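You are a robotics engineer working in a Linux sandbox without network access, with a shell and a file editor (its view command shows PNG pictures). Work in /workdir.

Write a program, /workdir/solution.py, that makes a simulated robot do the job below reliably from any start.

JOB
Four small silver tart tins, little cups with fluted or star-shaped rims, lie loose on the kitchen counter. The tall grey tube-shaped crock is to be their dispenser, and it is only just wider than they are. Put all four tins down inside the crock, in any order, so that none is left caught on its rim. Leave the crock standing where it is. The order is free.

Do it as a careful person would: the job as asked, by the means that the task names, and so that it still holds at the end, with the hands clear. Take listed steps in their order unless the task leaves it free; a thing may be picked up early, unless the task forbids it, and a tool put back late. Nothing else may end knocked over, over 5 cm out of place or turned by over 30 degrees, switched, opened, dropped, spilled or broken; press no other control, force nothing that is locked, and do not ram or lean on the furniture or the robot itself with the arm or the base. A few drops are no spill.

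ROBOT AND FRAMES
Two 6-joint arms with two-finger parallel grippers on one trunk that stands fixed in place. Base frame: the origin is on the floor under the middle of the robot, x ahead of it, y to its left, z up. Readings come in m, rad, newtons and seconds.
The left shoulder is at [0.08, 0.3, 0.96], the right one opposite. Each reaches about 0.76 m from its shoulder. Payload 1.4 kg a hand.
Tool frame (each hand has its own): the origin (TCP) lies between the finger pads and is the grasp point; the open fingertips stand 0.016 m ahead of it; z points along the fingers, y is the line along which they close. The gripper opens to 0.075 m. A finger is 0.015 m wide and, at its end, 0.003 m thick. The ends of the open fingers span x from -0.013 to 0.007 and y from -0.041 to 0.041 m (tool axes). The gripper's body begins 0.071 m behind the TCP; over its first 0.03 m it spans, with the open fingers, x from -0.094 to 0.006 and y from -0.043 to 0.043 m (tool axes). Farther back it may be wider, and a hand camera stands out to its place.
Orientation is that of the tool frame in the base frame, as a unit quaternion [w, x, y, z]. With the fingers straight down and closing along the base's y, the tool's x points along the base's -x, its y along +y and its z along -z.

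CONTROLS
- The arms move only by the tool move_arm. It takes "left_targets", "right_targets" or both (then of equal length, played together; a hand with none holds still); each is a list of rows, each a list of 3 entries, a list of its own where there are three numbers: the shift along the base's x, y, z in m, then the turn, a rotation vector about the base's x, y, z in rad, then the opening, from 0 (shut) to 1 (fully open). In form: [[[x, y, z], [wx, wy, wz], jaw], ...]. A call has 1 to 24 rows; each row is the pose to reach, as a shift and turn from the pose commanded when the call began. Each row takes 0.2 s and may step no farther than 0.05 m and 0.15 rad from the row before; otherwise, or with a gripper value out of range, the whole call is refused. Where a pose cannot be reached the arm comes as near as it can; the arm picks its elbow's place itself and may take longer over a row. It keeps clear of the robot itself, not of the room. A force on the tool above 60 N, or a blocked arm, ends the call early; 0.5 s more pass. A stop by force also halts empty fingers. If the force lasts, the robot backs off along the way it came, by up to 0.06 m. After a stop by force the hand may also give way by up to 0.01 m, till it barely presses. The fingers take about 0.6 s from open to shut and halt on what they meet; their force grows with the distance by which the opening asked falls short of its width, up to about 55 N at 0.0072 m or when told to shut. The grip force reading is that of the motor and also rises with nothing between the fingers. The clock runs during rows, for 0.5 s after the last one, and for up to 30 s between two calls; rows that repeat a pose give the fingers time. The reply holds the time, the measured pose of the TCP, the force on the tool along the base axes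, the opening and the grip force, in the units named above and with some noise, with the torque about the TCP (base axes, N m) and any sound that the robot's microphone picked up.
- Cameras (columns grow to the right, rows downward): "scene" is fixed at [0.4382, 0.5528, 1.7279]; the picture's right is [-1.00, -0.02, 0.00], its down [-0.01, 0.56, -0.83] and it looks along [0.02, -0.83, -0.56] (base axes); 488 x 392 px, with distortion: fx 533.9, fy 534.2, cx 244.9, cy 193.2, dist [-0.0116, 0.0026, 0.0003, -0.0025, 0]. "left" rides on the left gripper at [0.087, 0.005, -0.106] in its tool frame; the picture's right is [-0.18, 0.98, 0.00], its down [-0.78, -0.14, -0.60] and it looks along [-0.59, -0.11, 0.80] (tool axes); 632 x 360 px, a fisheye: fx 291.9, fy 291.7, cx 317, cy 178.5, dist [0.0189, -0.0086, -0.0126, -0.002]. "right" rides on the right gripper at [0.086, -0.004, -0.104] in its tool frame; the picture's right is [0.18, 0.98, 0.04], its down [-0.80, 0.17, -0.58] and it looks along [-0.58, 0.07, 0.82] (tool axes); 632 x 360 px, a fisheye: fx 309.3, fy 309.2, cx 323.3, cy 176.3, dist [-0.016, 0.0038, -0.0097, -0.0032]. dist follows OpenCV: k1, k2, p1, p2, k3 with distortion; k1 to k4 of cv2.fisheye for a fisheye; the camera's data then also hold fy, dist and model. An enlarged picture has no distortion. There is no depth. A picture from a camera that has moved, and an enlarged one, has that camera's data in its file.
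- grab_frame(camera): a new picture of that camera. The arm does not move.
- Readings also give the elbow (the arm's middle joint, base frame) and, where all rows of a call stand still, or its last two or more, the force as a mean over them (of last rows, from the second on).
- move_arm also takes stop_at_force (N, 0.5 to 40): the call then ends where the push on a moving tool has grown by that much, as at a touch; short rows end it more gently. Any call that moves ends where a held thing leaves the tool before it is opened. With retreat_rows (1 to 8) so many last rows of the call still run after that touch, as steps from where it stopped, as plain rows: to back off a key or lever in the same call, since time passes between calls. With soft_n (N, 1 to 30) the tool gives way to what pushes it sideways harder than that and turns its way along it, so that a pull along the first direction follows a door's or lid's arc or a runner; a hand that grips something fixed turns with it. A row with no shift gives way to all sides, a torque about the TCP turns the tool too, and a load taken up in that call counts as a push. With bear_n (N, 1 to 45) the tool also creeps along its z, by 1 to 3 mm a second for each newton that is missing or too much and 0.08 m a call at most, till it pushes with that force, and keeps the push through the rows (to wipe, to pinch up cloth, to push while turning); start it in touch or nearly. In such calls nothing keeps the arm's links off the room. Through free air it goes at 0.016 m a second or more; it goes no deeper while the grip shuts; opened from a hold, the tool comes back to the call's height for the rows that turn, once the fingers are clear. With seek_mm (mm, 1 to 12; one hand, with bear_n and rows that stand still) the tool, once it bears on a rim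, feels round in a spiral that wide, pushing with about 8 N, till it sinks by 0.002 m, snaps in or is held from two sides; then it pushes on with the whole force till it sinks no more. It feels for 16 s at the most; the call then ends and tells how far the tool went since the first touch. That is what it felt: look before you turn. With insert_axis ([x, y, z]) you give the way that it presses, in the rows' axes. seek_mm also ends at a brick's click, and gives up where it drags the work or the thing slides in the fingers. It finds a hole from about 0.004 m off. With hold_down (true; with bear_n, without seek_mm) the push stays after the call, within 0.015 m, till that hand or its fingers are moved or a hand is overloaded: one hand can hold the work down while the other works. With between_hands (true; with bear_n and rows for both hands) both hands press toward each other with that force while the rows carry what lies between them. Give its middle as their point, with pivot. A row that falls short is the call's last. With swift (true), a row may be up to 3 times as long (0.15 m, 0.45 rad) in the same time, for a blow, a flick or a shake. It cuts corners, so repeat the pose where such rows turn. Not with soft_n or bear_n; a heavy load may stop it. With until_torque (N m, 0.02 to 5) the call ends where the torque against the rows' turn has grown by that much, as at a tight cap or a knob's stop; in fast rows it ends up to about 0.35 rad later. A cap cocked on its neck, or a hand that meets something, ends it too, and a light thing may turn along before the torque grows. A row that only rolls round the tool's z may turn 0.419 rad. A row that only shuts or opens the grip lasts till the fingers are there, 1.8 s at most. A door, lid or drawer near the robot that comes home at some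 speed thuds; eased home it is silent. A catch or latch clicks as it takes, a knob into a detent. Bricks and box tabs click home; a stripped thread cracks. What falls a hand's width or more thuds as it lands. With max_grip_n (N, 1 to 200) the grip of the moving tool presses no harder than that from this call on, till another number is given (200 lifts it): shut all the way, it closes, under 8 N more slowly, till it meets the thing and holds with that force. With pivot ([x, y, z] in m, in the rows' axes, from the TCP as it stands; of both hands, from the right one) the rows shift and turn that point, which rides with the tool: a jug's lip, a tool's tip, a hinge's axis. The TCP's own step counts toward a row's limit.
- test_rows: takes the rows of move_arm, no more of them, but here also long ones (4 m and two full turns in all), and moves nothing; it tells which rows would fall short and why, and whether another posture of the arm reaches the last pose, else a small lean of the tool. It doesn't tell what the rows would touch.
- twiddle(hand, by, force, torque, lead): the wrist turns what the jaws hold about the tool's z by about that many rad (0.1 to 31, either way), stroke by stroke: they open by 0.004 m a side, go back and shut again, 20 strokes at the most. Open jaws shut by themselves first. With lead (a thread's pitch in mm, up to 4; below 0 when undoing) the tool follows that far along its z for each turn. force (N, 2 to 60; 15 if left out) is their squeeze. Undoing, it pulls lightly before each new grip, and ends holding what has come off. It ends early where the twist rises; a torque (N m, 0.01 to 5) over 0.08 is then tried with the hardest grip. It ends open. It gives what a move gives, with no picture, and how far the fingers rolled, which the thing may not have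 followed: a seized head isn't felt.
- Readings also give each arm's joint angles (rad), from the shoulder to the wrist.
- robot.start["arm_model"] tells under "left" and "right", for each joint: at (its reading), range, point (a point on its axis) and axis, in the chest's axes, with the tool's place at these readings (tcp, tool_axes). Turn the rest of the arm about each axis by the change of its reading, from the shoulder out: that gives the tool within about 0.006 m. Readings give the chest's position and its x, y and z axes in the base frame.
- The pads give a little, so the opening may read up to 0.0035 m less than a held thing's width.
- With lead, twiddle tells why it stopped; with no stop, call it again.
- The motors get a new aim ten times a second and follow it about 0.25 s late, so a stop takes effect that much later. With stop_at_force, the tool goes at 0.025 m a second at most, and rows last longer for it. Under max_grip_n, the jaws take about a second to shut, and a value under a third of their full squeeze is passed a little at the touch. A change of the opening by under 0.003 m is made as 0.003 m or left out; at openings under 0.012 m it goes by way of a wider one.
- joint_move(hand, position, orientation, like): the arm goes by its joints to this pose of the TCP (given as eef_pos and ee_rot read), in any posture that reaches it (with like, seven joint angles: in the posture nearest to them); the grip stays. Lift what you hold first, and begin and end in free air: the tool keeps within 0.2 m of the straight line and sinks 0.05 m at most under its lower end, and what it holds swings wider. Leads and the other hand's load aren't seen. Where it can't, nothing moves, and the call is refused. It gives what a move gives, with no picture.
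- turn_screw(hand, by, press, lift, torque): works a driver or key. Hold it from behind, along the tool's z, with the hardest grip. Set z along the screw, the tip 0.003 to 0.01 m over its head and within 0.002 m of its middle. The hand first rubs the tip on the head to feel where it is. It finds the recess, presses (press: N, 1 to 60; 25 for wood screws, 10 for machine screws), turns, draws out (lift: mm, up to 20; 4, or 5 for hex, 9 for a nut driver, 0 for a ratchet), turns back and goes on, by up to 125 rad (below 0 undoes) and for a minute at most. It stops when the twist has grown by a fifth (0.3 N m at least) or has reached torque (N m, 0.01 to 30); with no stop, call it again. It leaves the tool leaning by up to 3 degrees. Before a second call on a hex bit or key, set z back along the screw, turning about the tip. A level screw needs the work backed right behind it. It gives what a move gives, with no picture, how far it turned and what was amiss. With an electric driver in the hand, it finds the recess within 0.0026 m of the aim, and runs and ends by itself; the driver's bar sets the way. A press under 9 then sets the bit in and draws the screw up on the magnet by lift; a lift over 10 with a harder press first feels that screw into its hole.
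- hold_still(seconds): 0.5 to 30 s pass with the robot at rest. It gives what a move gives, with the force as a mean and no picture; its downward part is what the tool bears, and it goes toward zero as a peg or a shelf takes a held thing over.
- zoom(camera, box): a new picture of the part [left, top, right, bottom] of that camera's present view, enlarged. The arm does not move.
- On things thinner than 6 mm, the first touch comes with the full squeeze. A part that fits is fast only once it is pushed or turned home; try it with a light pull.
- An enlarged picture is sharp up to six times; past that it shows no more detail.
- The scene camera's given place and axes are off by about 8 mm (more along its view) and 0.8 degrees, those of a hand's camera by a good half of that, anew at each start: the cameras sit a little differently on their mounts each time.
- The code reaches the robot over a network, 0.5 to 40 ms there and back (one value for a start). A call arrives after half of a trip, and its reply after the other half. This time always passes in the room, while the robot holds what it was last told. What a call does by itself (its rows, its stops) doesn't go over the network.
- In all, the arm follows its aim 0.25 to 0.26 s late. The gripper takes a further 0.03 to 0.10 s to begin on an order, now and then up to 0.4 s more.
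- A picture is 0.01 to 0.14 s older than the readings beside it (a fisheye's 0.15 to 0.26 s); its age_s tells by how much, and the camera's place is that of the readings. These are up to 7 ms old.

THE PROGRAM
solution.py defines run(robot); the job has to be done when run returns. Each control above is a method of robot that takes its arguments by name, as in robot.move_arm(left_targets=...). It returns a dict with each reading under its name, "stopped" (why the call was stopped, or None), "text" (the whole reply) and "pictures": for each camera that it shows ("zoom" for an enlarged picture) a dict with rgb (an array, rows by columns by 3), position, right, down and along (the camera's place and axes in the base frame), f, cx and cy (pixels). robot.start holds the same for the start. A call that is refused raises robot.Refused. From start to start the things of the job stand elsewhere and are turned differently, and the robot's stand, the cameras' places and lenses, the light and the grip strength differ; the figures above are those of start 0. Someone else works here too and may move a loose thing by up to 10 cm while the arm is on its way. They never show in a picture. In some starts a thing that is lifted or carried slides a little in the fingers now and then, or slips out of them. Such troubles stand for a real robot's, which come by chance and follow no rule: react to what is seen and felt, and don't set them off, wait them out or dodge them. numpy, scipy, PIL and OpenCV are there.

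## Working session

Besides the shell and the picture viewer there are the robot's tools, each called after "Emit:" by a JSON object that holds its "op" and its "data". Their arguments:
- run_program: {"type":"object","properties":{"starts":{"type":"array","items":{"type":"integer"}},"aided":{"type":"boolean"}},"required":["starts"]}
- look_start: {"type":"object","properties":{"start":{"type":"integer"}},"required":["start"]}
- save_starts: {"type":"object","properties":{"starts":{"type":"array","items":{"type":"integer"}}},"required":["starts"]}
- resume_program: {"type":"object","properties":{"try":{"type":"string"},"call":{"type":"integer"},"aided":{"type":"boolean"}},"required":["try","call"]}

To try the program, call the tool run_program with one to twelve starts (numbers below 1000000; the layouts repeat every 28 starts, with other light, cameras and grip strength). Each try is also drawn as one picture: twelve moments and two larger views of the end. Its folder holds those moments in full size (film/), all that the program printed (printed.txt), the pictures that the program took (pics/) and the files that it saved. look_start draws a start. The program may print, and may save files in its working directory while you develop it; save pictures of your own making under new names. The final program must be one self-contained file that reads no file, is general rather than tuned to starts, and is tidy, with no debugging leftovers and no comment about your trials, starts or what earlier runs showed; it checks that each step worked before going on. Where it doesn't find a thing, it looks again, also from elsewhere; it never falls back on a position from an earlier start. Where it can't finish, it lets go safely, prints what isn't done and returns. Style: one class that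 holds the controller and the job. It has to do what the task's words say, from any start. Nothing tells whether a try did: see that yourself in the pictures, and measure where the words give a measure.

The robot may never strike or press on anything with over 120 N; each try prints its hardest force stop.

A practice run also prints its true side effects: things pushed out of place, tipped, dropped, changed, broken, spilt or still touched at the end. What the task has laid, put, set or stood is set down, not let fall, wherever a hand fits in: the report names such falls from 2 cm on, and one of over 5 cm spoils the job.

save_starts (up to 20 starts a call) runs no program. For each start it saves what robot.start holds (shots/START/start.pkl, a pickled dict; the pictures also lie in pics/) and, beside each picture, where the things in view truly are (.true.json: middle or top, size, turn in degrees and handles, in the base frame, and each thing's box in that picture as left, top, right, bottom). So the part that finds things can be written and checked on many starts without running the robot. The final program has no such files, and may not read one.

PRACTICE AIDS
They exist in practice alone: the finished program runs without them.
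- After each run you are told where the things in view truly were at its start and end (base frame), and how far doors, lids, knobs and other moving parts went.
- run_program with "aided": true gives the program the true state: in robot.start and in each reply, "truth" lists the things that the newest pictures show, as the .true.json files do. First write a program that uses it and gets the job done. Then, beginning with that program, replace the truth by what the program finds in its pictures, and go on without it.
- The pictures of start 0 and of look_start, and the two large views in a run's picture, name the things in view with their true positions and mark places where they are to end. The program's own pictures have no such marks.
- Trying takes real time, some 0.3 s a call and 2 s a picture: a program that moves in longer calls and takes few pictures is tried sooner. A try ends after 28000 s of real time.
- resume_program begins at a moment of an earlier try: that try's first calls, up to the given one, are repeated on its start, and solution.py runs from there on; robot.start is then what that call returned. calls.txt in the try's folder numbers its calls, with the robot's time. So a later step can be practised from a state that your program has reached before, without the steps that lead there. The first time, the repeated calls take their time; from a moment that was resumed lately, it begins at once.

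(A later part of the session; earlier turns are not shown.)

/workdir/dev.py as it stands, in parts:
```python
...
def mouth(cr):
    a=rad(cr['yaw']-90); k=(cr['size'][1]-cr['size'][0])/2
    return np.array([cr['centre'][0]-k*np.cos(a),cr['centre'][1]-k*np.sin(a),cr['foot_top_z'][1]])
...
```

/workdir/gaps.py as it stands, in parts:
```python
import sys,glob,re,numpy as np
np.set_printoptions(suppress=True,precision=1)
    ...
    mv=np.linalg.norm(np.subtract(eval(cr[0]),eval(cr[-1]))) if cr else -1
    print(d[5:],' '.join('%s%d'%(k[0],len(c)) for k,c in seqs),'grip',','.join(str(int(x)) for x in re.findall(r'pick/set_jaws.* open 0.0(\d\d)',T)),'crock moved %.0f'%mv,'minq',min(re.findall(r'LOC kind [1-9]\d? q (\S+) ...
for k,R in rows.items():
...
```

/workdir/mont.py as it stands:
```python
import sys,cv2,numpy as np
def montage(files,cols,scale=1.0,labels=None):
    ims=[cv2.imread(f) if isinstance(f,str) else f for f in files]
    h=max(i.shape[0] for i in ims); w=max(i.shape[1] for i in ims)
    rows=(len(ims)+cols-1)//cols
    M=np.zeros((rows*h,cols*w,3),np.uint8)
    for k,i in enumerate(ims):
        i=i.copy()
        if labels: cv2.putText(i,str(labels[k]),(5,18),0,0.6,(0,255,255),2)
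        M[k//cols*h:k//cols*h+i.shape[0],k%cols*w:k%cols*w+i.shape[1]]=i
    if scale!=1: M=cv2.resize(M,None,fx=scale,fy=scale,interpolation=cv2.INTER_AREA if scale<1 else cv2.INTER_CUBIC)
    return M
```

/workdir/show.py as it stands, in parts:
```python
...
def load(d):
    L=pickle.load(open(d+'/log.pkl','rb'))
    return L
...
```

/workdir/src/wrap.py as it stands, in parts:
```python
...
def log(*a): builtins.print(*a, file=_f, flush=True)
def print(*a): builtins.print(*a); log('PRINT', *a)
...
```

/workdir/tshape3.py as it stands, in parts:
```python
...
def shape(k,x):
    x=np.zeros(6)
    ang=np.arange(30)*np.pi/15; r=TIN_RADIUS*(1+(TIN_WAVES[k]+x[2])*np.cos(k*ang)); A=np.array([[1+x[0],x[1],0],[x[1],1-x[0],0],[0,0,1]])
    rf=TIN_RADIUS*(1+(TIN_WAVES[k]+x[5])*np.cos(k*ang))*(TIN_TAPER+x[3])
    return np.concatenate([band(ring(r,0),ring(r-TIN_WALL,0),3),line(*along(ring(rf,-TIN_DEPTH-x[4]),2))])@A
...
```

```bash
cd /workdir && for s in 281 294 287; do echo == $s; grep -E "SURVEY|PICK|PRINT|MEASURE|heard" runs/019_start$s/out.txt | cut -c1-250; done; python3 - <<'EOF'
import pickle
for s in (281,294):
    L=pickle.load(open(f'/workdir/runs/019_start{s}/log.pkl','rb'))
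    for i,e in enumerate(L):
        if e['tag'].endswith('z:deliver') or i==len(L)-1:
            print(s,i,e['tag'],[t['centre'] for t in e['truth'] or [] if t['name']=='tart tin'])
EOF
python3 show.py 4 019_start281 'z:deliver$' 019_start294 'z:deliver$'
```

```text
== 281
MEASURE 0.06851675938475094 0.8875248303636716 0.06844551668826582 0.06892046799816666 0.06906474820143885 0.878
SURVEY 20 [(0, 0.9, [557, -38, 1030]), (6, 0.8, [535, -203, 908]), (5, 0.81, [493, 82, 908]), (6, 0.84, [425, -39, 908])] glimpses [[645, -223, 908]]
PICK right kind 6 [425, -39, 908] roll -90 tilt 26 heading 36 cost 0.03
  t=53.0 deliver/set_jaws right n=7 d=[0, 0, 0] rot=0 at [524, -53, 1034] err [-1, 1, 0] F [0.8, -0.3, 0.2] open 0.0137 ['heard: thud']
PICK right kind 6 [535, -203, 908] roll -90 tilt 26 heading 27 cost 0.12
PICK left kind 5 [493, 82, 908] roll -90 tilt 26 heading -27 cost 0.12
SURVEY 70 [(0, 0.91, [557, -39, 1030])] glimpses [[645, -223, 908]]
PICK right kind 10 [637, -229, 915] roll -90 tilt 26 heading 22 cost 0.19
SURVEY 98 [(0, 0.91, [557, -39, 1030])] glimpses []
PRINT All four tins are down inside the crock.
PRINT time 197 cpu 58 pics 98
== 294
MEASURE 0.06864223900006658 0.8832415833463709 0.06919168631584646 0.06552870421064731 0.06762589928057554 0.877
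SURVEY 20 [(0, 0.93, [555, 16, 1026]), (5, 0.87, [464, 164, 903]), (6, 0.89, [452, -74, 903]), (6, 0.89, [496, -180, 903]), (10, 0.8, [648, -92, 903])] glimpses []
PICK left kind 5 [464, 164, 903] roll 90 tilt 26 heading -19 cost 0.03
PICK left kind 5 [478, 195, 902] roll 90 tilt 26 heading -14 cost 0.03
PICK left kind 6 [452, -74, 903] roll 90 tilt 26 heading -29 cost 0.14
PICK right kind 6 [496, -180, 903] roll 90 tilt 26 heading 15 cost 0.16
PICK right kind 6 [478, -2, 905] roll 90 tilt 26 heading 36 cost 0.13
PICK right kind 10 [648, -92, 903] roll 90 tilt 38 heading 50 cost 0.43
SURVEY 83 [(0, 0.92, [555, 16, 1026])] glimpses []
PRINT All four tins are down inside the crock.
PRINT time 182 cpu 48 pics 83
== 287
MEASURE 0.0632131536381536 0.8212463347970506 0.06266335475008572 0.06632868067053818 0.06330935251798561 0.835
SURVEY 20 [(0, 0.89, [483, 80, 953]), (6, 0.93, [426, -43, 840]), (10, 0.99, [520, -162, 840]), (6, 0.93, [357, 50, 840]), (5, 0.54, [441, 217, 840])] glimpses []
PICK left kind 6 [357, 50, 840] roll 90 tilt 26 heading -40 cost 0.00
PICK left kind 5 [441, 217, 840] roll -90 tilt 26 heading -12 cost 0.06
PICK left kind 5 [453, 185, 847] roll -90 tilt 26 heading -16 cost 0.00
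PICK right kind 10 [520, -162, 840] roll 90 tilt 26 heading 17 cost 0.03
PICK right kind 6 [426, -43, 840] roll 90 tilt 26 heading 35 cost 0.00
PICK left kind 6 [395, 59, 845] roll 90 tilt 26 heading -36 cost 0.03
SURVEY 81 [(0, 0.9, [483, 80, 953])] glimpses []
PRINT All four tins are down inside the crock.
PRINT time 187 cpu 48 pics 81
281 30 rightz:deliver [[0.527, -0.212, 0.888], [0.636, -0.227, 0.888], [0.482, 0.074, 0.888], [0.543, -0.045, 0.896]]
281 40 rightz:deliver [[0.543, -0.048, 0.905], [0.636, -0.227, 0.888], [0.482, 0.074, 0.888], [0.544, -0.048, 0.896]]
281 52 leftz:deliver [[0.544, -0.048, 0.905], [0.636, -0.227, 0.888], [0.544, -0.048, 0.914], [0.544, -0.048, 0.896]]
281 80 rightz:deliver [[0.544, -0.047, 0.905], [0.544, -0.047, 0.923], [0.544, -0.047, 0.914], [0.544, -0.047, 0.896]]
281 97 scenez:survey [[0.544, -0.047, 0.905], [0.544, -0.047, 0.923], [0.544, -0.047, 0.914], [0.544, -0.047, 0.896]]
294 31 leftz:deliver [[0.51, -0.16, 0.887], [0.665, -0.07, 0.887], [0.568, 0.044, 0.894], [0.466, -0.052, 0.887]]
294 45 rightz:deliver [[0.568, 0.04, 0.904], [0.665, -0.07, 0.887], [0.568, 0.039, 0.894], [0.485, 0.002, 0.887]]
294 55 rightz:deliver [[0.569, 0.04, 0.904], [0.665, -0.07, 0.887], [0.569, 0.039, 0.894], [0.568, 0.039, 0.913]]
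294 65 rightz:deliver [[0.568, 0.04, 0.903], [0.567, 0.039, 0.921], [0.568, 0.039, 0.894], [0.568, 0.039, 0.912]]
294 82 scenez:survey [[0.568, 0.04, 0.903], [0.567, 0.039, 0.921], [0.568, 0.039, 0.894], [0.568, 0.039, 0.912]]
```

View /workdir/runs/019_start281/film.png

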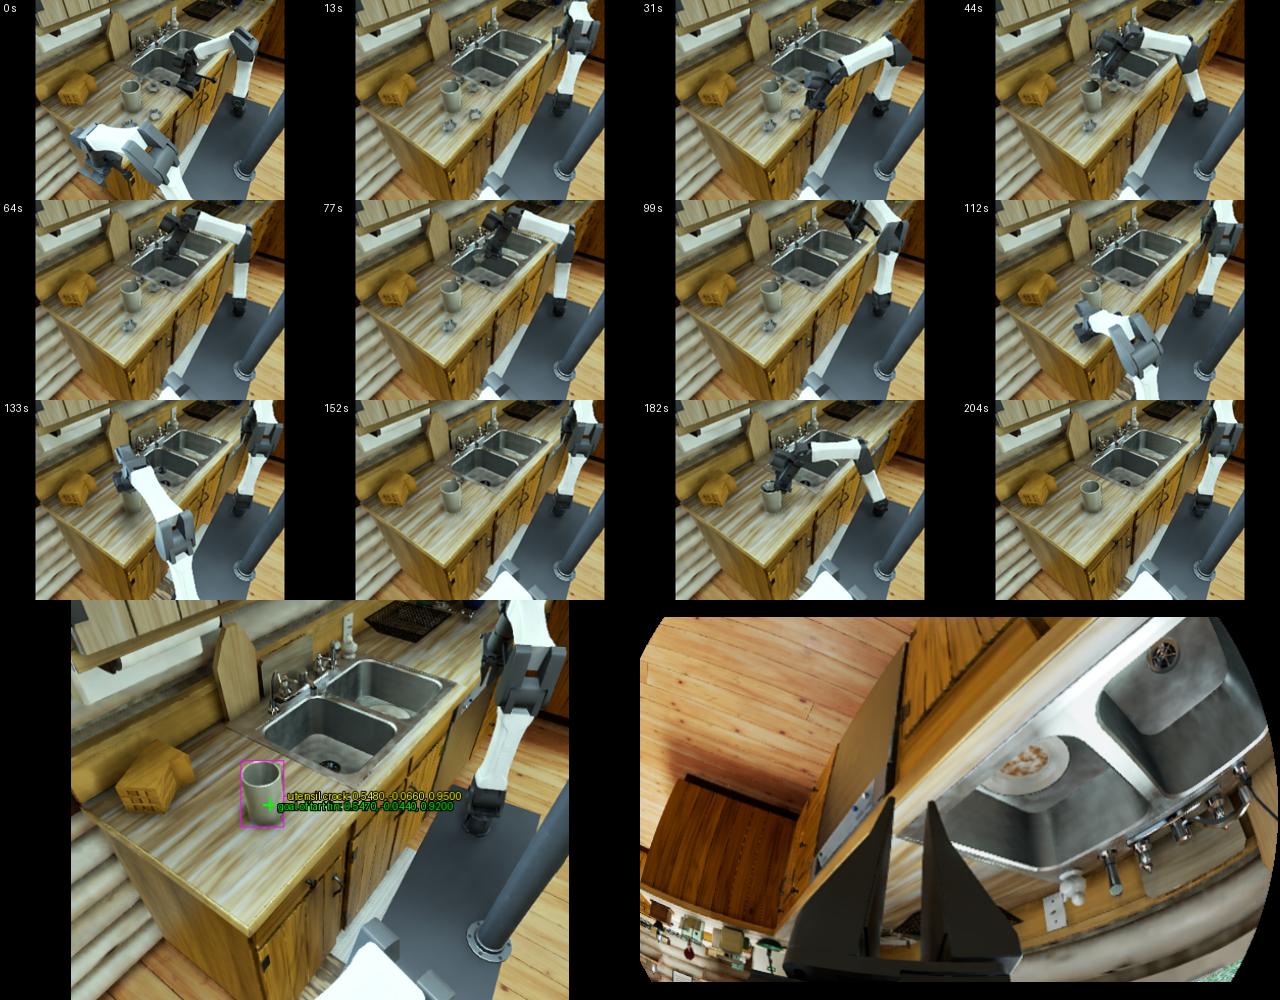

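Emit:
{"op": "run_program", "data": {"starts": [296,298,299,301,302,304,305,306], "aided": true}}

```text
start 296: the program ran to its end; ended at 180 s after 154 calls; force stops 0; side effects: none; picture: runs/020_start296/film.png
truly, at the start (base frame, m): tart tin middle [0.544, -0.033, 0.866], turned -165.0 degrees; utensil crock middle [0.599, 0.142, 0.922], turned -165.0 degrees; tart tin middle [0.646, -0.045, 0.866], turned 169.0 degrees; tart tin middle [0.463, 0.229, 0.866], turned -177.0 degrees; tart tin middle [0.432, 0.026, 0.866], turned 82.0 degrees; candle drawer middle [0.572, 0.138, 0.739], slid to 0.0 (shut 0.0, open 0.337)
truly, at the end (base frame, m): tart tin middle [0.601, 0.116, 0.893], turned 167.0 degrees; utensil crock middle [0.599, 0.141, 0.922], turned -165.0 degrees; tart tin middle [0.603, 0.118, 0.901], turned 166.0 degrees; tart tin middle [0.603, 0.119, 0.873], turned 178.0 degrees; tart tin middle [0.603, 0.118, 0.881], turned 78.0 degrees
truly, parts that move: candle drawer slides from 0 (shut) to 337 (open) mm: 0 at the start, 0 to 0 on the way, 0 at the end; paper towel roll turns from 0 (shut) to 360 (open) degrees: 0 at the start, 0 to 0 on the way, 0 at the end; drinking water tap turns from 0 (shut) to 50 (open) degrees: -0 at the start, -0 to -0 on the way, -0 at the end; faucet spout turns from 0 (shut) to 92 (open) degrees: 0 at the start, 0 to 0 on the way, 0 at the end; hot tap turns from 0 (shut) to 70 (open) degrees: 0 at the start, 0 to 0 on the way, 0 at the end
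All four tins are down inside the crock.
time 172 cpu 47 pics 79

start 298: the program ran to its end; ended at 178 s after 154 calls; force stops 0; side effects: none; picture: runs/020_start298/film.png
truly, at the start (base frame, m): tart tin middle [0.531, -0.177, 0.886], turned -149.0 degrees; utensil crock middle [0.642, -0.043, 0.944], turned 8.0 degrees; tart tin middle [0.632, -0.203, 0.886], turned -89.0 degrees; tart tin middle [0.445, 0.126, 0.886], turned -164.0 degrees; tart tin middle [0.519, -0.02, 0.886], turned 27.0 degrees; candle drawer middle [0.563, -0.028, 0.756], slid to 0.0 (shut 0.0, open 0.343)
truly, at the end (base frame, m): tart tin middle [0.638, -0.022, 0.902], turned -158.0 degrees; utensil crock middle [0.642, -0.043, 0.944], turned 8.0 degrees; tart tin middle [0.637, -0.022, 0.911], turned -76.0 degrees; tart tin middle [0.637, -0.022, 0.92], turned -176.0 degrees; tart tin middle [0.637, -0.022, 0.893], turned 23.0 degrees
truly, parts that move: candle drawer slides from 0 (shut) to 343 (open) mm: 0 at the start, 0 to 0 on the way, 0 at the end; drinking water tap turns from 0 (shut) to 50 (open) degrees: -0 at the start, -0 to -0 on the way, -0 at the end; hot tap turns from 0 (shut) to 70 (open) degrees: 0 at the start, 0 to 0 on the way, 0 at the end; faucet spout turns from 0 (shut) to 92 (open) degrees: 0 at the start, 0 to 0 on the way, 0 at the end
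All four tins are down inside the crock.
time 170 cpu 48 pics 80

start 299: the program ran to its end; ended at 180 s after 152 calls; force stops 0; side effects: none; picture: runs/020_start299/film.png
truly, at the start (base frame, m): tart tin middle [0.531, -0.049, 0.882], turned 18.0 degrees; utensil crock middle [0.653, 0.045, 0.939], turned 176.0 degrees; tart tin middle [0.649, -0.153, 0.882], turned -79.0 degrees; tart tin middle [0.538, 0.21, 0.882], turned -85.0 degrees; tart tin middle [0.494, 0.094, 0.882], turned 46.0 degrees; candle drawer middle [0.643, 0.055, 0.753], slid to 0.0 (shut 0.0, open 0.343)
truly, at the end (base frame, m): tart tin middle [0.653, 0.024, 0.906], turned 17.0 degrees; utensil crock middle [0.653, 0.045, 0.939], turned 176.0 degrees; tart tin middle [0.652, 0.024, 0.916], turned -73.0 degrees; tart tin middle [0.652, 0.024, 0.897], turned -118.0 degrees; tart tin middle [0.652, 0.024, 0.889], turned 72.0 degrees
truly, parts that move: candle drawer slides from 0 (shut) to 343 (open) mm: 0 at the start, 0 to 0 on the way, 0 at the end; paper towel roll turns from 0 (shut) to 360 (open) degrees: 0 at the start, 0 to 0 on the way, 0 at the end; drinking water tap turns from 0 (shut) to 50 (open) degrees: -0 at the start, -0 to -0 on the way, -0 at the end; faucet spout turns from 0 (shut) to 92 (open) degrees: 0 at the start, 0 to 0 on the way, 0 at the end; hot tap turns from 0 (shut) to 70 (open) degrees: 0 at the start, 0 to 0 on the way, 0 at the end
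All four tins are down inside the crock.
time 173 cpu 48 pics 78

start 301: the program ran to its end; ended at 188 s after 159 calls; force stops 0; side effects: none; picture: runs/020_start301/film.png
truly, at the start (base frame, m): tart tin middle [0.564, -0.151, 0.89], turned 28.0 degrees; utensil crock middle [0.609, 0.0, 0.951], turned -169.0 degrees; tart tin middle [0.661, -0.214, 0.89], turned 167.0 degrees; tart tin middle [0.57, 0.135, 0.89], turned -35.0 degrees; tart tin middle [0.455, -0.01, 0.89], turned -32.0 degrees; candle drawer middle [0.588, -0.027, 0.759], slid to 0.0 (shut 0.0, open 0.346)
truly, at the end (base frame, m): tart tin middle [0.61, -0.025, 0.907], turned 22.0 degrees; utensil crock middle [0.608, -0.002, 0.951], turned -170.0 degrees; tart tin middle [0.61, -0.026, 0.916], turned 166.0 degrees; tart tin middle [0.611, -0.021, 0.929], turned -53.0 degrees; tart tin middle [0.61, -0.025, 0.897], turned -66.0 degrees
truly, parts that move: candle drawer slides from 0 (shut) to 346 (open) mm: 0 at the start, 0 to 0 on the way, 0 at the end; paper towel roll turns from 0 (shut) to 360 (open) degrees: -0 at the start, -0 to -0 on the way, -0 at the end; drinking water tap turns from 0 (shut) to 50 (open) degrees: -0 at the start, -0 to -0 on the way, -0 at the end; hot tap turns from 0 (shut) to 70 (open) degrees: 0 at the start, 0 to 0 on the way, 0 at the end; faucet spout turns from 0 (shut) to 92 (open) degrees: 0 at the start, 0 to 0 on the way, 0 at the end
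All four tins are down inside the crock.
time 181 cpu 45 pics 82

start 302: the program ran to its end; ended at 184 s after 158 calls; force stops 0; side effects: none; picture: runs/020_start302/film.png
truly, at the start (base frame, m): tart tin middle [0.479, -0.093, 0.88], turned -94.0 degrees; utensil crock middle [0.604, 0.081, 0.938], turned 66.0 degrees; tart tin middle [0.59, -0.071, 0.88], turned -4.0 degrees; tart tin middle [0.422, 0.227, 0.88], turned -155.0 degrees; tart tin middle [0.431, -0.006, 0.88], turned 150.0 degrees; candle drawer middle [0.554, 0.061, 0.751], slid to 0.0 (shut 0.0, open 0.341)
truly, at the end (base frame, m): tart tin middle [0.585, 0.087, 0.905], turned -91.0 degrees; utensil crock middle [0.604, 0.081, 0.938], turned 66.0 degrees; tart tin middle [0.587, 0.087, 0.915], turned 15.0 degrees; tart tin middle [0.585, 0.089, 0.896], turned 179.0 degrees; tart tin middle [0.585, 0.088, 0.887], turned 134.0 degrees
truly, parts that move: candle drawer slides from 0 (shut) to 341 (open) mm: 0 at the start, 0 to 0 on the way, 0 at the end; paper towel roll turns from 0 (shut) to 360 (open) degrees: -0 at the start, -0 to -0 on the way, -0 at the end; drinking water tap turns from 0 (shut) to 50 (open) degrees: -0 at the start, -0 to -0 on the way, -0 at the end
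All four tins are down inside the crock.
time 177 cpu 50 pics 82

start 304: the program ran to its end; ended at 168 s after 146 calls; force stops 0; side effects: none; picture: runs/020_start304/film.png
truly, at the start (base frame, m): tart tin middle [0.567, -0.226, 0.887], turned -90.0 degrees; utensil crock middle [0.655, -0.058, 0.947], turned 172.0 degrees; tart tin middle [0.647, -0.234, 0.887], turned -154.0 degrees; tart tin middle [0.478, 0.026, 0.887], turned -155.0 degrees; tart tin middle [0.428, -0.1, 0.887], turned 129.0 degrees; candle drawer middle [0.584, -0.014, 0.756], slid to 0.0 (shut 0.0, open 0.347)
truly, at the end (base frame, m): tart tin middle [0.649, -0.084, 0.894], turned -80.0 degrees; utensil crock middle [0.655, -0.058, 0.947], turned 172.0 degrees; tart tin middle [0.652, -0.083, 0.923], turned -161.0 degrees; tart tin middle [0.647, -0.084, 0.905], turned -170.0 degrees; tart tin middle [0.649, -0.084, 0.913], turned 136.0 degrees
truly, parts that move: candle drawer slides from 0 (shut) to 347 (open) mm: 0 at the start, 0 to 0 on the way, 0 at the end; drinking water tap turns from 0 (shut) to 50 (open) degrees: -0 at the start, -0 to -0 on the way, -0 at the end; hot tap turns from 0 (shut) to 70 (open) degrees: 0 at the start, 0 to 0 on the way, 0 at the end; faucet spout turns from 0 (shut) to 92 (open) degrees: 0 at the start, 0 to 0 on the way, 0 at the end
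All four tins are down inside the crock.
time 161 cpu 46 pics 77

start 305: the program ran to its end; ended at 192 s after 160 calls; force stops 0; side effects: none; picture: runs/020_start305/film.png
truly, at the start (base frame, m): tart tin middle [0.442, -0.147, 0.874], turned 143.0 degrees; utensil crock middle [0.597, 0.035, 0.931], turned -28.0 degrees; tart tin middle [0.591, -0.18, 0.874], turned 41.0 degrees; tart tin middle [0.462, 0.133, 0.874], turned 9.0 degrees; tart tin middle [0.442, 0.035, 0.874], turned -15.0 degrees; candle drawer middle [0.583, -0.004, 0.746], slid to 0.0 (shut 0.0, open 0.342); slotted wooden block middle [0.755, 0.091, 0.955], turned -48.0 degrees; drinking water tap middle [0.81, -0.439, 0.918], turned to -0.0 degrees (shut 0.0, open 50.0)
truly, at the end (base frame, m): tart tin middle [0.607, 0.053, 0.899], turned 174.0 degrees; utensil crock middle [0.598, 0.035, 0.931], turned -28.0 degrees; tart tin middle [0.613, 0.046, 0.91], turned 105.0 degrees; tart tin middle [0.606, 0.053, 0.89], turned 30.0 degrees; tart tin middle [0.607, 0.053, 0.881], turned -60.0 degrees
truly, parts that move: candle drawer slides from 0 (shut) to 342 (open) mm: 0 at the start, 0 to 0 on the way, 0 at the end; drinking water tap turns from 0 (shut) to 50 (open) degrees: -0 at the start, -0 to -0 on the way, -0 at the end; paper towel roll turns from 0 (shut) to 360 (open) degrees: 0 at the start, 0 to 0 on the way, 0 at the end
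All four tins are down inside the crock.
time 184 cpu 51 pics 82

start 306: the program ran to its end; ended at 253 s after 198 calls; force stops 0; side effects: none; picture: runs/020_start306/film.png
truly, at the start (base frame, m): tart tin middle [0.437, -0.241, 0.885], turned -15.0 degrees; utensil crock middle [0.576, -0.05, 0.943], turned 35.0 degrees; tart tin middle [0.572, -0.191, 0.885], turned -177.0 degrees; tart tin middle [0.572, 0.104, 0.885], turned 166.0 degrees; tart tin middle [0.41, -0.105, 0.885], turned -165.0 degrees; candle drawer middle [0.555, -0.031, 0.755], slid to 0.0 (shut 0.0, open 0.345)
truly, at the end (base frame, m): utensil crock middle [0.576, -0.05, 0.943], turned 35.0 degrees; tart tin middle [0.563, -0.034, 0.92], turned -172.0 degrees; tart tin middle [0.562, -0.035, 0.911], turned 180.0 degrees
truly, parts that move: candle drawer slides from 0 (shut) to 345 (open) mm: 0 at the start, 0 to 0 on the way, 0 at the end; drinking water tap turns from 0 (shut) to 50 (open) degrees: -0 at the start, -0 to -0 on the way, -0 at the end; faucet spout turns from 0 (shut) to 92 (open) degrees: 0 at the start, 0 to 0 on the way, 0 at the end; hot tap turns from 0 (shut) to 70 (open) degrees: 0 at the start, 0 to 0 on the way, 0 at the end
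All four tins are down inside the crock.
time 246 cpu 66 pics 105
```

```bash
cd /workdir && python3 - <<'EOF'
g=open('gaps.py').read()
g=g.replace("import sys,glob,re,numpy as np","import sys,glob,re,pickle,numpy as np\nfrom dev import mouth")
g=g.replace("    print(d[5:],","""    tr=pickle.load(open(d+'/log.pkl','rb'))[-1]['truth'] or []; M=[mouth(t) for t in tr if 'crock' in t['name']]
    ins=[round(1000*(M[0][2]-t['foot_top_z'][1])) for t in tr if t['name']=='tart tin' and M and np.linalg.norm(t['centre'][:2]-M[0][:2])<0.035]
    print(d[5:],'IN',len(ins),min(ins,default=0),""")
open('gaps.py','w').write(g)
EOF
python3 gaps.py 020
```

```text
020_start296 IN 4 67 p5 d5 p5 d4 p5 d4 p5 d4 grip 5,2,4,5 crock moved 1 minq 0.71 0.72 0.64 0.74 []
020_start298 IN 4 82 p5 d4 p5 d4 p2 p5 d4 p5 d4 grip 4,4,1,4 crock moved 0 minq 0.68 0.73 0.80 0.8 []
020_start299 IN 4 73 p5 d4 p5 d4 p5 d4 p5 d4 grip 5,3,2,5 crock moved 0 minq 0.74 0.76 0.81 0.83 []
020_start301 IN 4 64 p5 d5 p5 d6 p5 d4 p5 d4 grip 2,2,4,2 crock moved 2 minq 0.73 0.83 0.78 0.59 []
020_start302 IN 4 76 p2 p5 d4 p5 d4 p5 d4 p5 d4 grip 5,4,1,1 crock moved 0 minq 0.76 0.83 0.84 0.85 []
020_start304 IN 4 78 p5 d4 p5 d4 p5 d4 p5 d4 grip 5,2,4,5 crock moved 0 minq 0.79 0.88 0.79 0.9 []
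020_start305 IN 4 67 p5 d5 p2 p5 d4 p5 d4 p5 d4 grip 4,5,2,4 crock moved 1 minq 0.72 0.79 0.78 0.77 []
020_start306 IN 4 78 p2 p5 d4 p5 d4 p5 d4 p5 d4 grip 1,3,2,1 crock moved 0 minq 0.65 0.63 0.76 0.85 []
pick 36 entry mean [ 5.8 -1.8  0. ] sd [1.9 2.7 1.6] min [ 1.7 -6.8 -4.1] max [10.2  4.   2.1] | final mean [ 0.2 -0.2  0.1] sd [0.8 1.7 1.4]
deliver 32 entry mean [ 9.5 -0.5 -0.1] sd [2.9 2.9 1.4] min [ 3.4 -9.3 -3.3] max [14.5  5.   4.7] | final mean [-0.2  0.4  0.3] sd [2.3 2.1 0.9]
```

```bash
cd /workdir && grep -E "SURVEY|PICK|PRINT|MEASURE|search" runs/020_start306/out.txt | cut -c1-200; echo; grep -l "left the tool" runs/*/out.txt runs/*/printed.txt 2>/dev/null; python3 - <<'EOF'
import re,glob,numpy as np
# how much does the load move in the fingers during a delivery?
for d in sorted(glob.glob('/workdir/runs/019*')+glob.glob('/workdir/runs/020*')):
    out=[]
    for part in open(d+'/out.txt').read().split('PICK')[1:]:
        L=[(eval(a),[float(x) for x in b.split()]) for a,b in re.findall(r'load q \S+ (\[.*?\]) \[(.*?)\]',part)]
        if L:
            P=np.array([l[0] for l in L]); out.append('%s~%d ax%.2f'%(P[-1].tolist(),np.ptp(P,axis=0).max(),L[-1][1][0]))
    print(d[-8:],*out)
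EOF
```

```text
MEASURE 0.06459028350215712 0.891127684756791 0.06481241130815545 0.0633315592681666 0.06522781774580336 0.875
SURVEY 20 [(0, 0.95, [565, 1, 1025]), (6, 0.85, [415, -70, 910]), (5, 0.88, [571, 134, 910]), (6, 0.87, [442, -201, 910])] glimpses []
PICK right kind 6 [415, -70, 910] roll -90 tilt 26 heading 33 cost 0.06
PICK right kind 6 [407, -103, 912] roll -90 tilt 26 heading 30 cost 0.06
PICK right kind 6 [445, -20, 906] roll -90 tilt 26 heading 36 cost 0.06
PICK right kind 6 [442, -201, 910] roll -90 tilt 26 heading 15 cost 0.03
PICK right kind 6 [436, -240, 913] roll -90 tilt 26 heading 9 cost 0.04
PICK left kind 5 [571, 134, 910] roll -90 tilt 26 heading -18 cost 0.12
PICK left kind 5 [566, 98, 905] roll -90 tilt 26 heading -37 cost 0.20
SURVEY 74 [(0, 0.94, [565, 1, 1025])] glimpses []
  t=168.6 search/travel right n=21 d=[287, 305, 23] rot=133 at [463, -299, 1124] err [-2, -1, 2] F [-5.0, -0.8, -4.7] open 0.0142 
  t=170.8 search/travel right n=8 d=[-9, 181, 6] rot=47 at [452, -118, 1133] err [-1, 0, 3] F [-2.7, -2.2, -3.1] open 0.0142 
  t=184.3 search/travel left n=21 d=[268, -273, 22] rot=132 at [441, 332, 1125] err [-6, -2, 0] F [-5.0, 1.1, -6.8] open 0.0139 
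  t=186.0 search/travel left n=6 d=[15, -110, 6] rot=33 at [459, 222, 1133] err [3, 0, 2] F [4.1, -0.8, 3.5] open 0.0139 
  t=189.5 search/travel left n=5 d=[-132, -39, -2] rot=13 at [329, 181, 1128] err [2, -2, -2] F [0.4, -0.3, 0.0] open 0.0139 
  t=196.1 search/travel left n=21 d=[-33, -90, 2] rot=135 at [296, 93, 1128] err [-1, 1, -2] F [2.4, -1.9, 3.6] open 0.0139 
  t=197.6 search/travel left n=5 d=[-6, -19, 2] rot=27 at [290, 75, 1132] err [0, 1, 2] F [2.2, -1.0, 3.6] open 0.0139 
PICK right kind 10 [552, -185, 903] roll -90 tilt 26 heading 13 cost 0.09
SURVEY 105 [(0, 0.94, [565, 1, 1025])] glimpses []
PRINT All four tins are down inside the crock.
PRINT time 246 cpu 66 pics 105

runs/007_start13/out.txt
start281 [-1, -26, 12]~0 ax-0.03 [0, -26, 16]~1 ax-0.01 [-1, -25, 12]~1 ax-0.03 [0, -26, 14]~1 ax0.01
start282 [0, 24, 17]~0 ax0.10 [1, 24, 16]~0 ax0.04 [2, -24, 17]~1 ax-0.06 [1, -23, 16]~1 ax-0.07
start284 [-3, 24, 16]~1 ax-0.01 [-3, 24, 14]~0 ax-0.03 [-2, 24, 13]~0 ax-0.07 [-1, 23, 11]~1 ax-0.03
start287 [-1, -24, 15]~0 ax-0.02 [1, 22, 14]~1 ax0.01 [0, 23, 13]~0 ax-0.06 [-1, 23, 12]~1 ax-0.02
start288 [-2, 24, 15]~1 ax0.01 [0, 25, 16]~1 ax-0.08 [-1, -24, 11]~2 ax0.01 [-1, 24, 9]~2 ax-0.04
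start290 [0, 25, 17]~1 ax-0.06 [-2, 24, 15]~1 ax0.01 [0, 25, 16]~1 ax-0.13 [-1, 24, 10]~2 ax-0.07
start291 [1, -26, 17]~0 ax-0.03 [-1, -25, 14]~1 ax-0.05 [0, -25, 14]~1 ax-0.04 [-1, -25, 18]~0 ax0.01
start294 [-3, 26, 9]~2 ax-0.07 [-2, 25, 14]~1 ax-0.05 [-3, 26, 15]~1 ax-0.05 [-2, 25, 13]~1 ax-0.05
start295 [-1, 25, 17]~0 ax-0.03 [-2, 26, 13]~1 ax-0.02 [0, 26, 18]~0 ax-0.05 [0, -25, 15]~1 ax-0.03
start296 [-4, 24, 11]~2 ax-0.04 [0, 24, 13]~2 ax-0.05 [-4, 25, 12]~2 ax-0.08 [-1, 23, 12]~1 ax-0.11
start298 [2, -24, 13]~1 ax-0.01 [0, -24, 13]~0 ax-0.03 [3, -25, 15]~1 ax-0.02 [0, -25, 15]~1 ax-0.03
start299 [-1, 25, 20]~1 ax0.08 [-2, 24, 16]~0 ax0.07 [-2, 24, 16]~1 ax0.10 [-1, -24, 16]~1 ax0.01
start301 [0, -25, 12]~2 ax-0.01 [0, 23, 10]~1 ax0.03 [-2, 24, 8]~1 ax-0.00 [-1, -25, 11]~1 ax-0.02
start302 [-2, 25, 16]~0 ax0.00 [-2, 25, 16]~1 ax-0.01 [-1, 25, 17]~0 ax-0.01 [1, 24, 14]~1 ax0.03
start304 [-1, -25, 14]~0 ax0.01 [0, -26, 16]~1 ax0.02 [-1, -25, 12]~0 ax0.01 [-1, -25, 15]~0 ax-0.03
start305 [-1, 24, 17]~0 ax0.06 [-1, 24, 15]~2 ax0.07 [-2, 24, 16]~1 ax0.11 [3, 24, 17]~1 ax-0.06
start306 [-1, -25, 17]~1 ax-0.05 [-1, -24, 11]~1 ax-0.05 [0, -24, 12]~1 ax-0.02 [1, -24, 16]~1 ax0.02
```

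```bash
cd /workdir && grep -B6 -A6 "left the tool" runs/007_start13/out.txt | cut -c1-260 | head -40; python3 show.py 4 020_start306 'z:search|^(5[6-9]|6[0-4]) XX'; python3 - <<'EOF'
import cv2,glob,pickle,numpy as np
L=pickle.load(open('/workdir/runs/020_start306/log.pkl','rb'))
print([(i,e['tag']) for i,e in enumerate(L) if 'search' in e['tag']])
z=cv2.imread('/workdir/v/z.jpg'); i0=[i for i,e in enumerate(L) if 'survey' in e['tag'] and i>40][0]
row=np.hstack([cv2.imdecode(L[i]['pic']['jpg'],1) [:380,:450] for i in (i0+4,i0+9,i0+10,i0+11)])
cv2.imwrite('/workdir/v/z.jpg',np.vstack([z,cv2.resize(row,(z.shape[1],380))]))
EOF
```

```text
t=46.8 right d=[  6.    6.8 -73.8] at [ 0.437  -0.2356  0.9951] err mm [2.9 0.3 5.2] deg [ 0.3 -0.3  0.4] F [1.1, 0.8, 3.9] open 0.0221 g 0.1 
t=47.8 right d=[ 24.4   7.7 -63.7] at [ 0.4625 -0.227   0.9309] err mm [ 1.1  0.9 -0.5] deg [-0.  -0.1  0.4] F [0.9, -1.2, 2.2] open 0.0221 g 0.1 
t=48.5 right d=[ 11.5   2.8 -26.4] at [ 0.4734 -0.2242  0.9035] err mm [-0.6 -0.  -1. ] deg [ 0.   0.4 -0.1] F [-0.3, -0.2, 1.8] open 0.0221 g 0.1 
t=49.3 right d=[  6.9   1.9 -12.5] at [ 0.4811 -0.2213  0.8915] err mm [0.8 1.  0.5] deg [ 0.2 -0.3  0. ] F [-0.3, -0.4, 2.2] open 0.0221 g 0.1 
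t=50.1 right d=[-0.8 -1.  -0.5] at [ 0.4795 -0.2221  0.8874] err mm [-0.8  0.2 -3.6] deg [-0.1  0.3  0. ] F [0.4, -0.8, 0.2] open 0.0221 g 0.0 
t=52.4 right d=[0. 0. 0.] at [ 0.48   -0.222   0.8879] err mm [0.5 0.1 0.5] deg [-0.1 -0.2 -0.1] F [-0.7, -1.0, -0.3] open 0.0042 g 20.4 
STOP stopped in row 2 (right hand): the held thing left the tool; the commanded pose is now the measured one
t=54.1 right d=[ 0.  0. 50.] at [ 0.4788 -0.2228  0.9283] err mm [-1.2 -0.8 -9.6] deg [-0.3  1.   0. ] F [0.3, -0.5, -0.6] open 0.0 g 44.7 ['stopped in row 2 (right hand): the held thing left the tool; the commanded pose is now the measured one']
HELD right tilt 26.0 open 0.0042 off [ 2.8  8.1 48.4] tintilt 0
t=55.4 right d=[-28.8  -8.5 130. ] at [ 0.4511 -0.231   1.0525] err mm [ 1.1  0.3 -5.8] deg [-0.2  0.6 -0. ] F [-1.9, -1.1, -3.0] open 0.0 g 44.9 
t=57.4 right d=[152.7 215.5  30.5] at [ 0.6    -0.0191  1.0902] err mm [-3.8 -3.6  7.2] deg [ 0.5  0.2 -0.6] F [-9.3, -5.9, -4.9] open 0.0 g 44.6 
t=58.4 right d=[40.7 29.7 -2.8] at [0.6424 0.0106 1.1004] err mm [ 1.7  0.  13. ] deg [ 0.8 -1.9  0.1] F [-8.2, -5.1, -2.5] open 0.0 g 44.0 
LOST {'name': 'tart tin', 'centre': [0.673, 0.029, 0.888], 'size': [0.068, 0.068, 0.02], 'yaw': -53.0, 'tilt': 0, 'foot_top_z': [0.878, 0.899]}
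t=59.8 right d=[0. 0. 0.] at [0.6432 0.0123 1.0913] err mm [ 0.8  1.7 -9.1] deg [-0.6  1.  -0.1] F [-4.2, -3.1, -1.0] open 0.0141 g 0.1 
[(74, 'rightz:search'), (75, 'leftz:search'), (76, 'leftz:search'), (77, 'leftz:search')]
```

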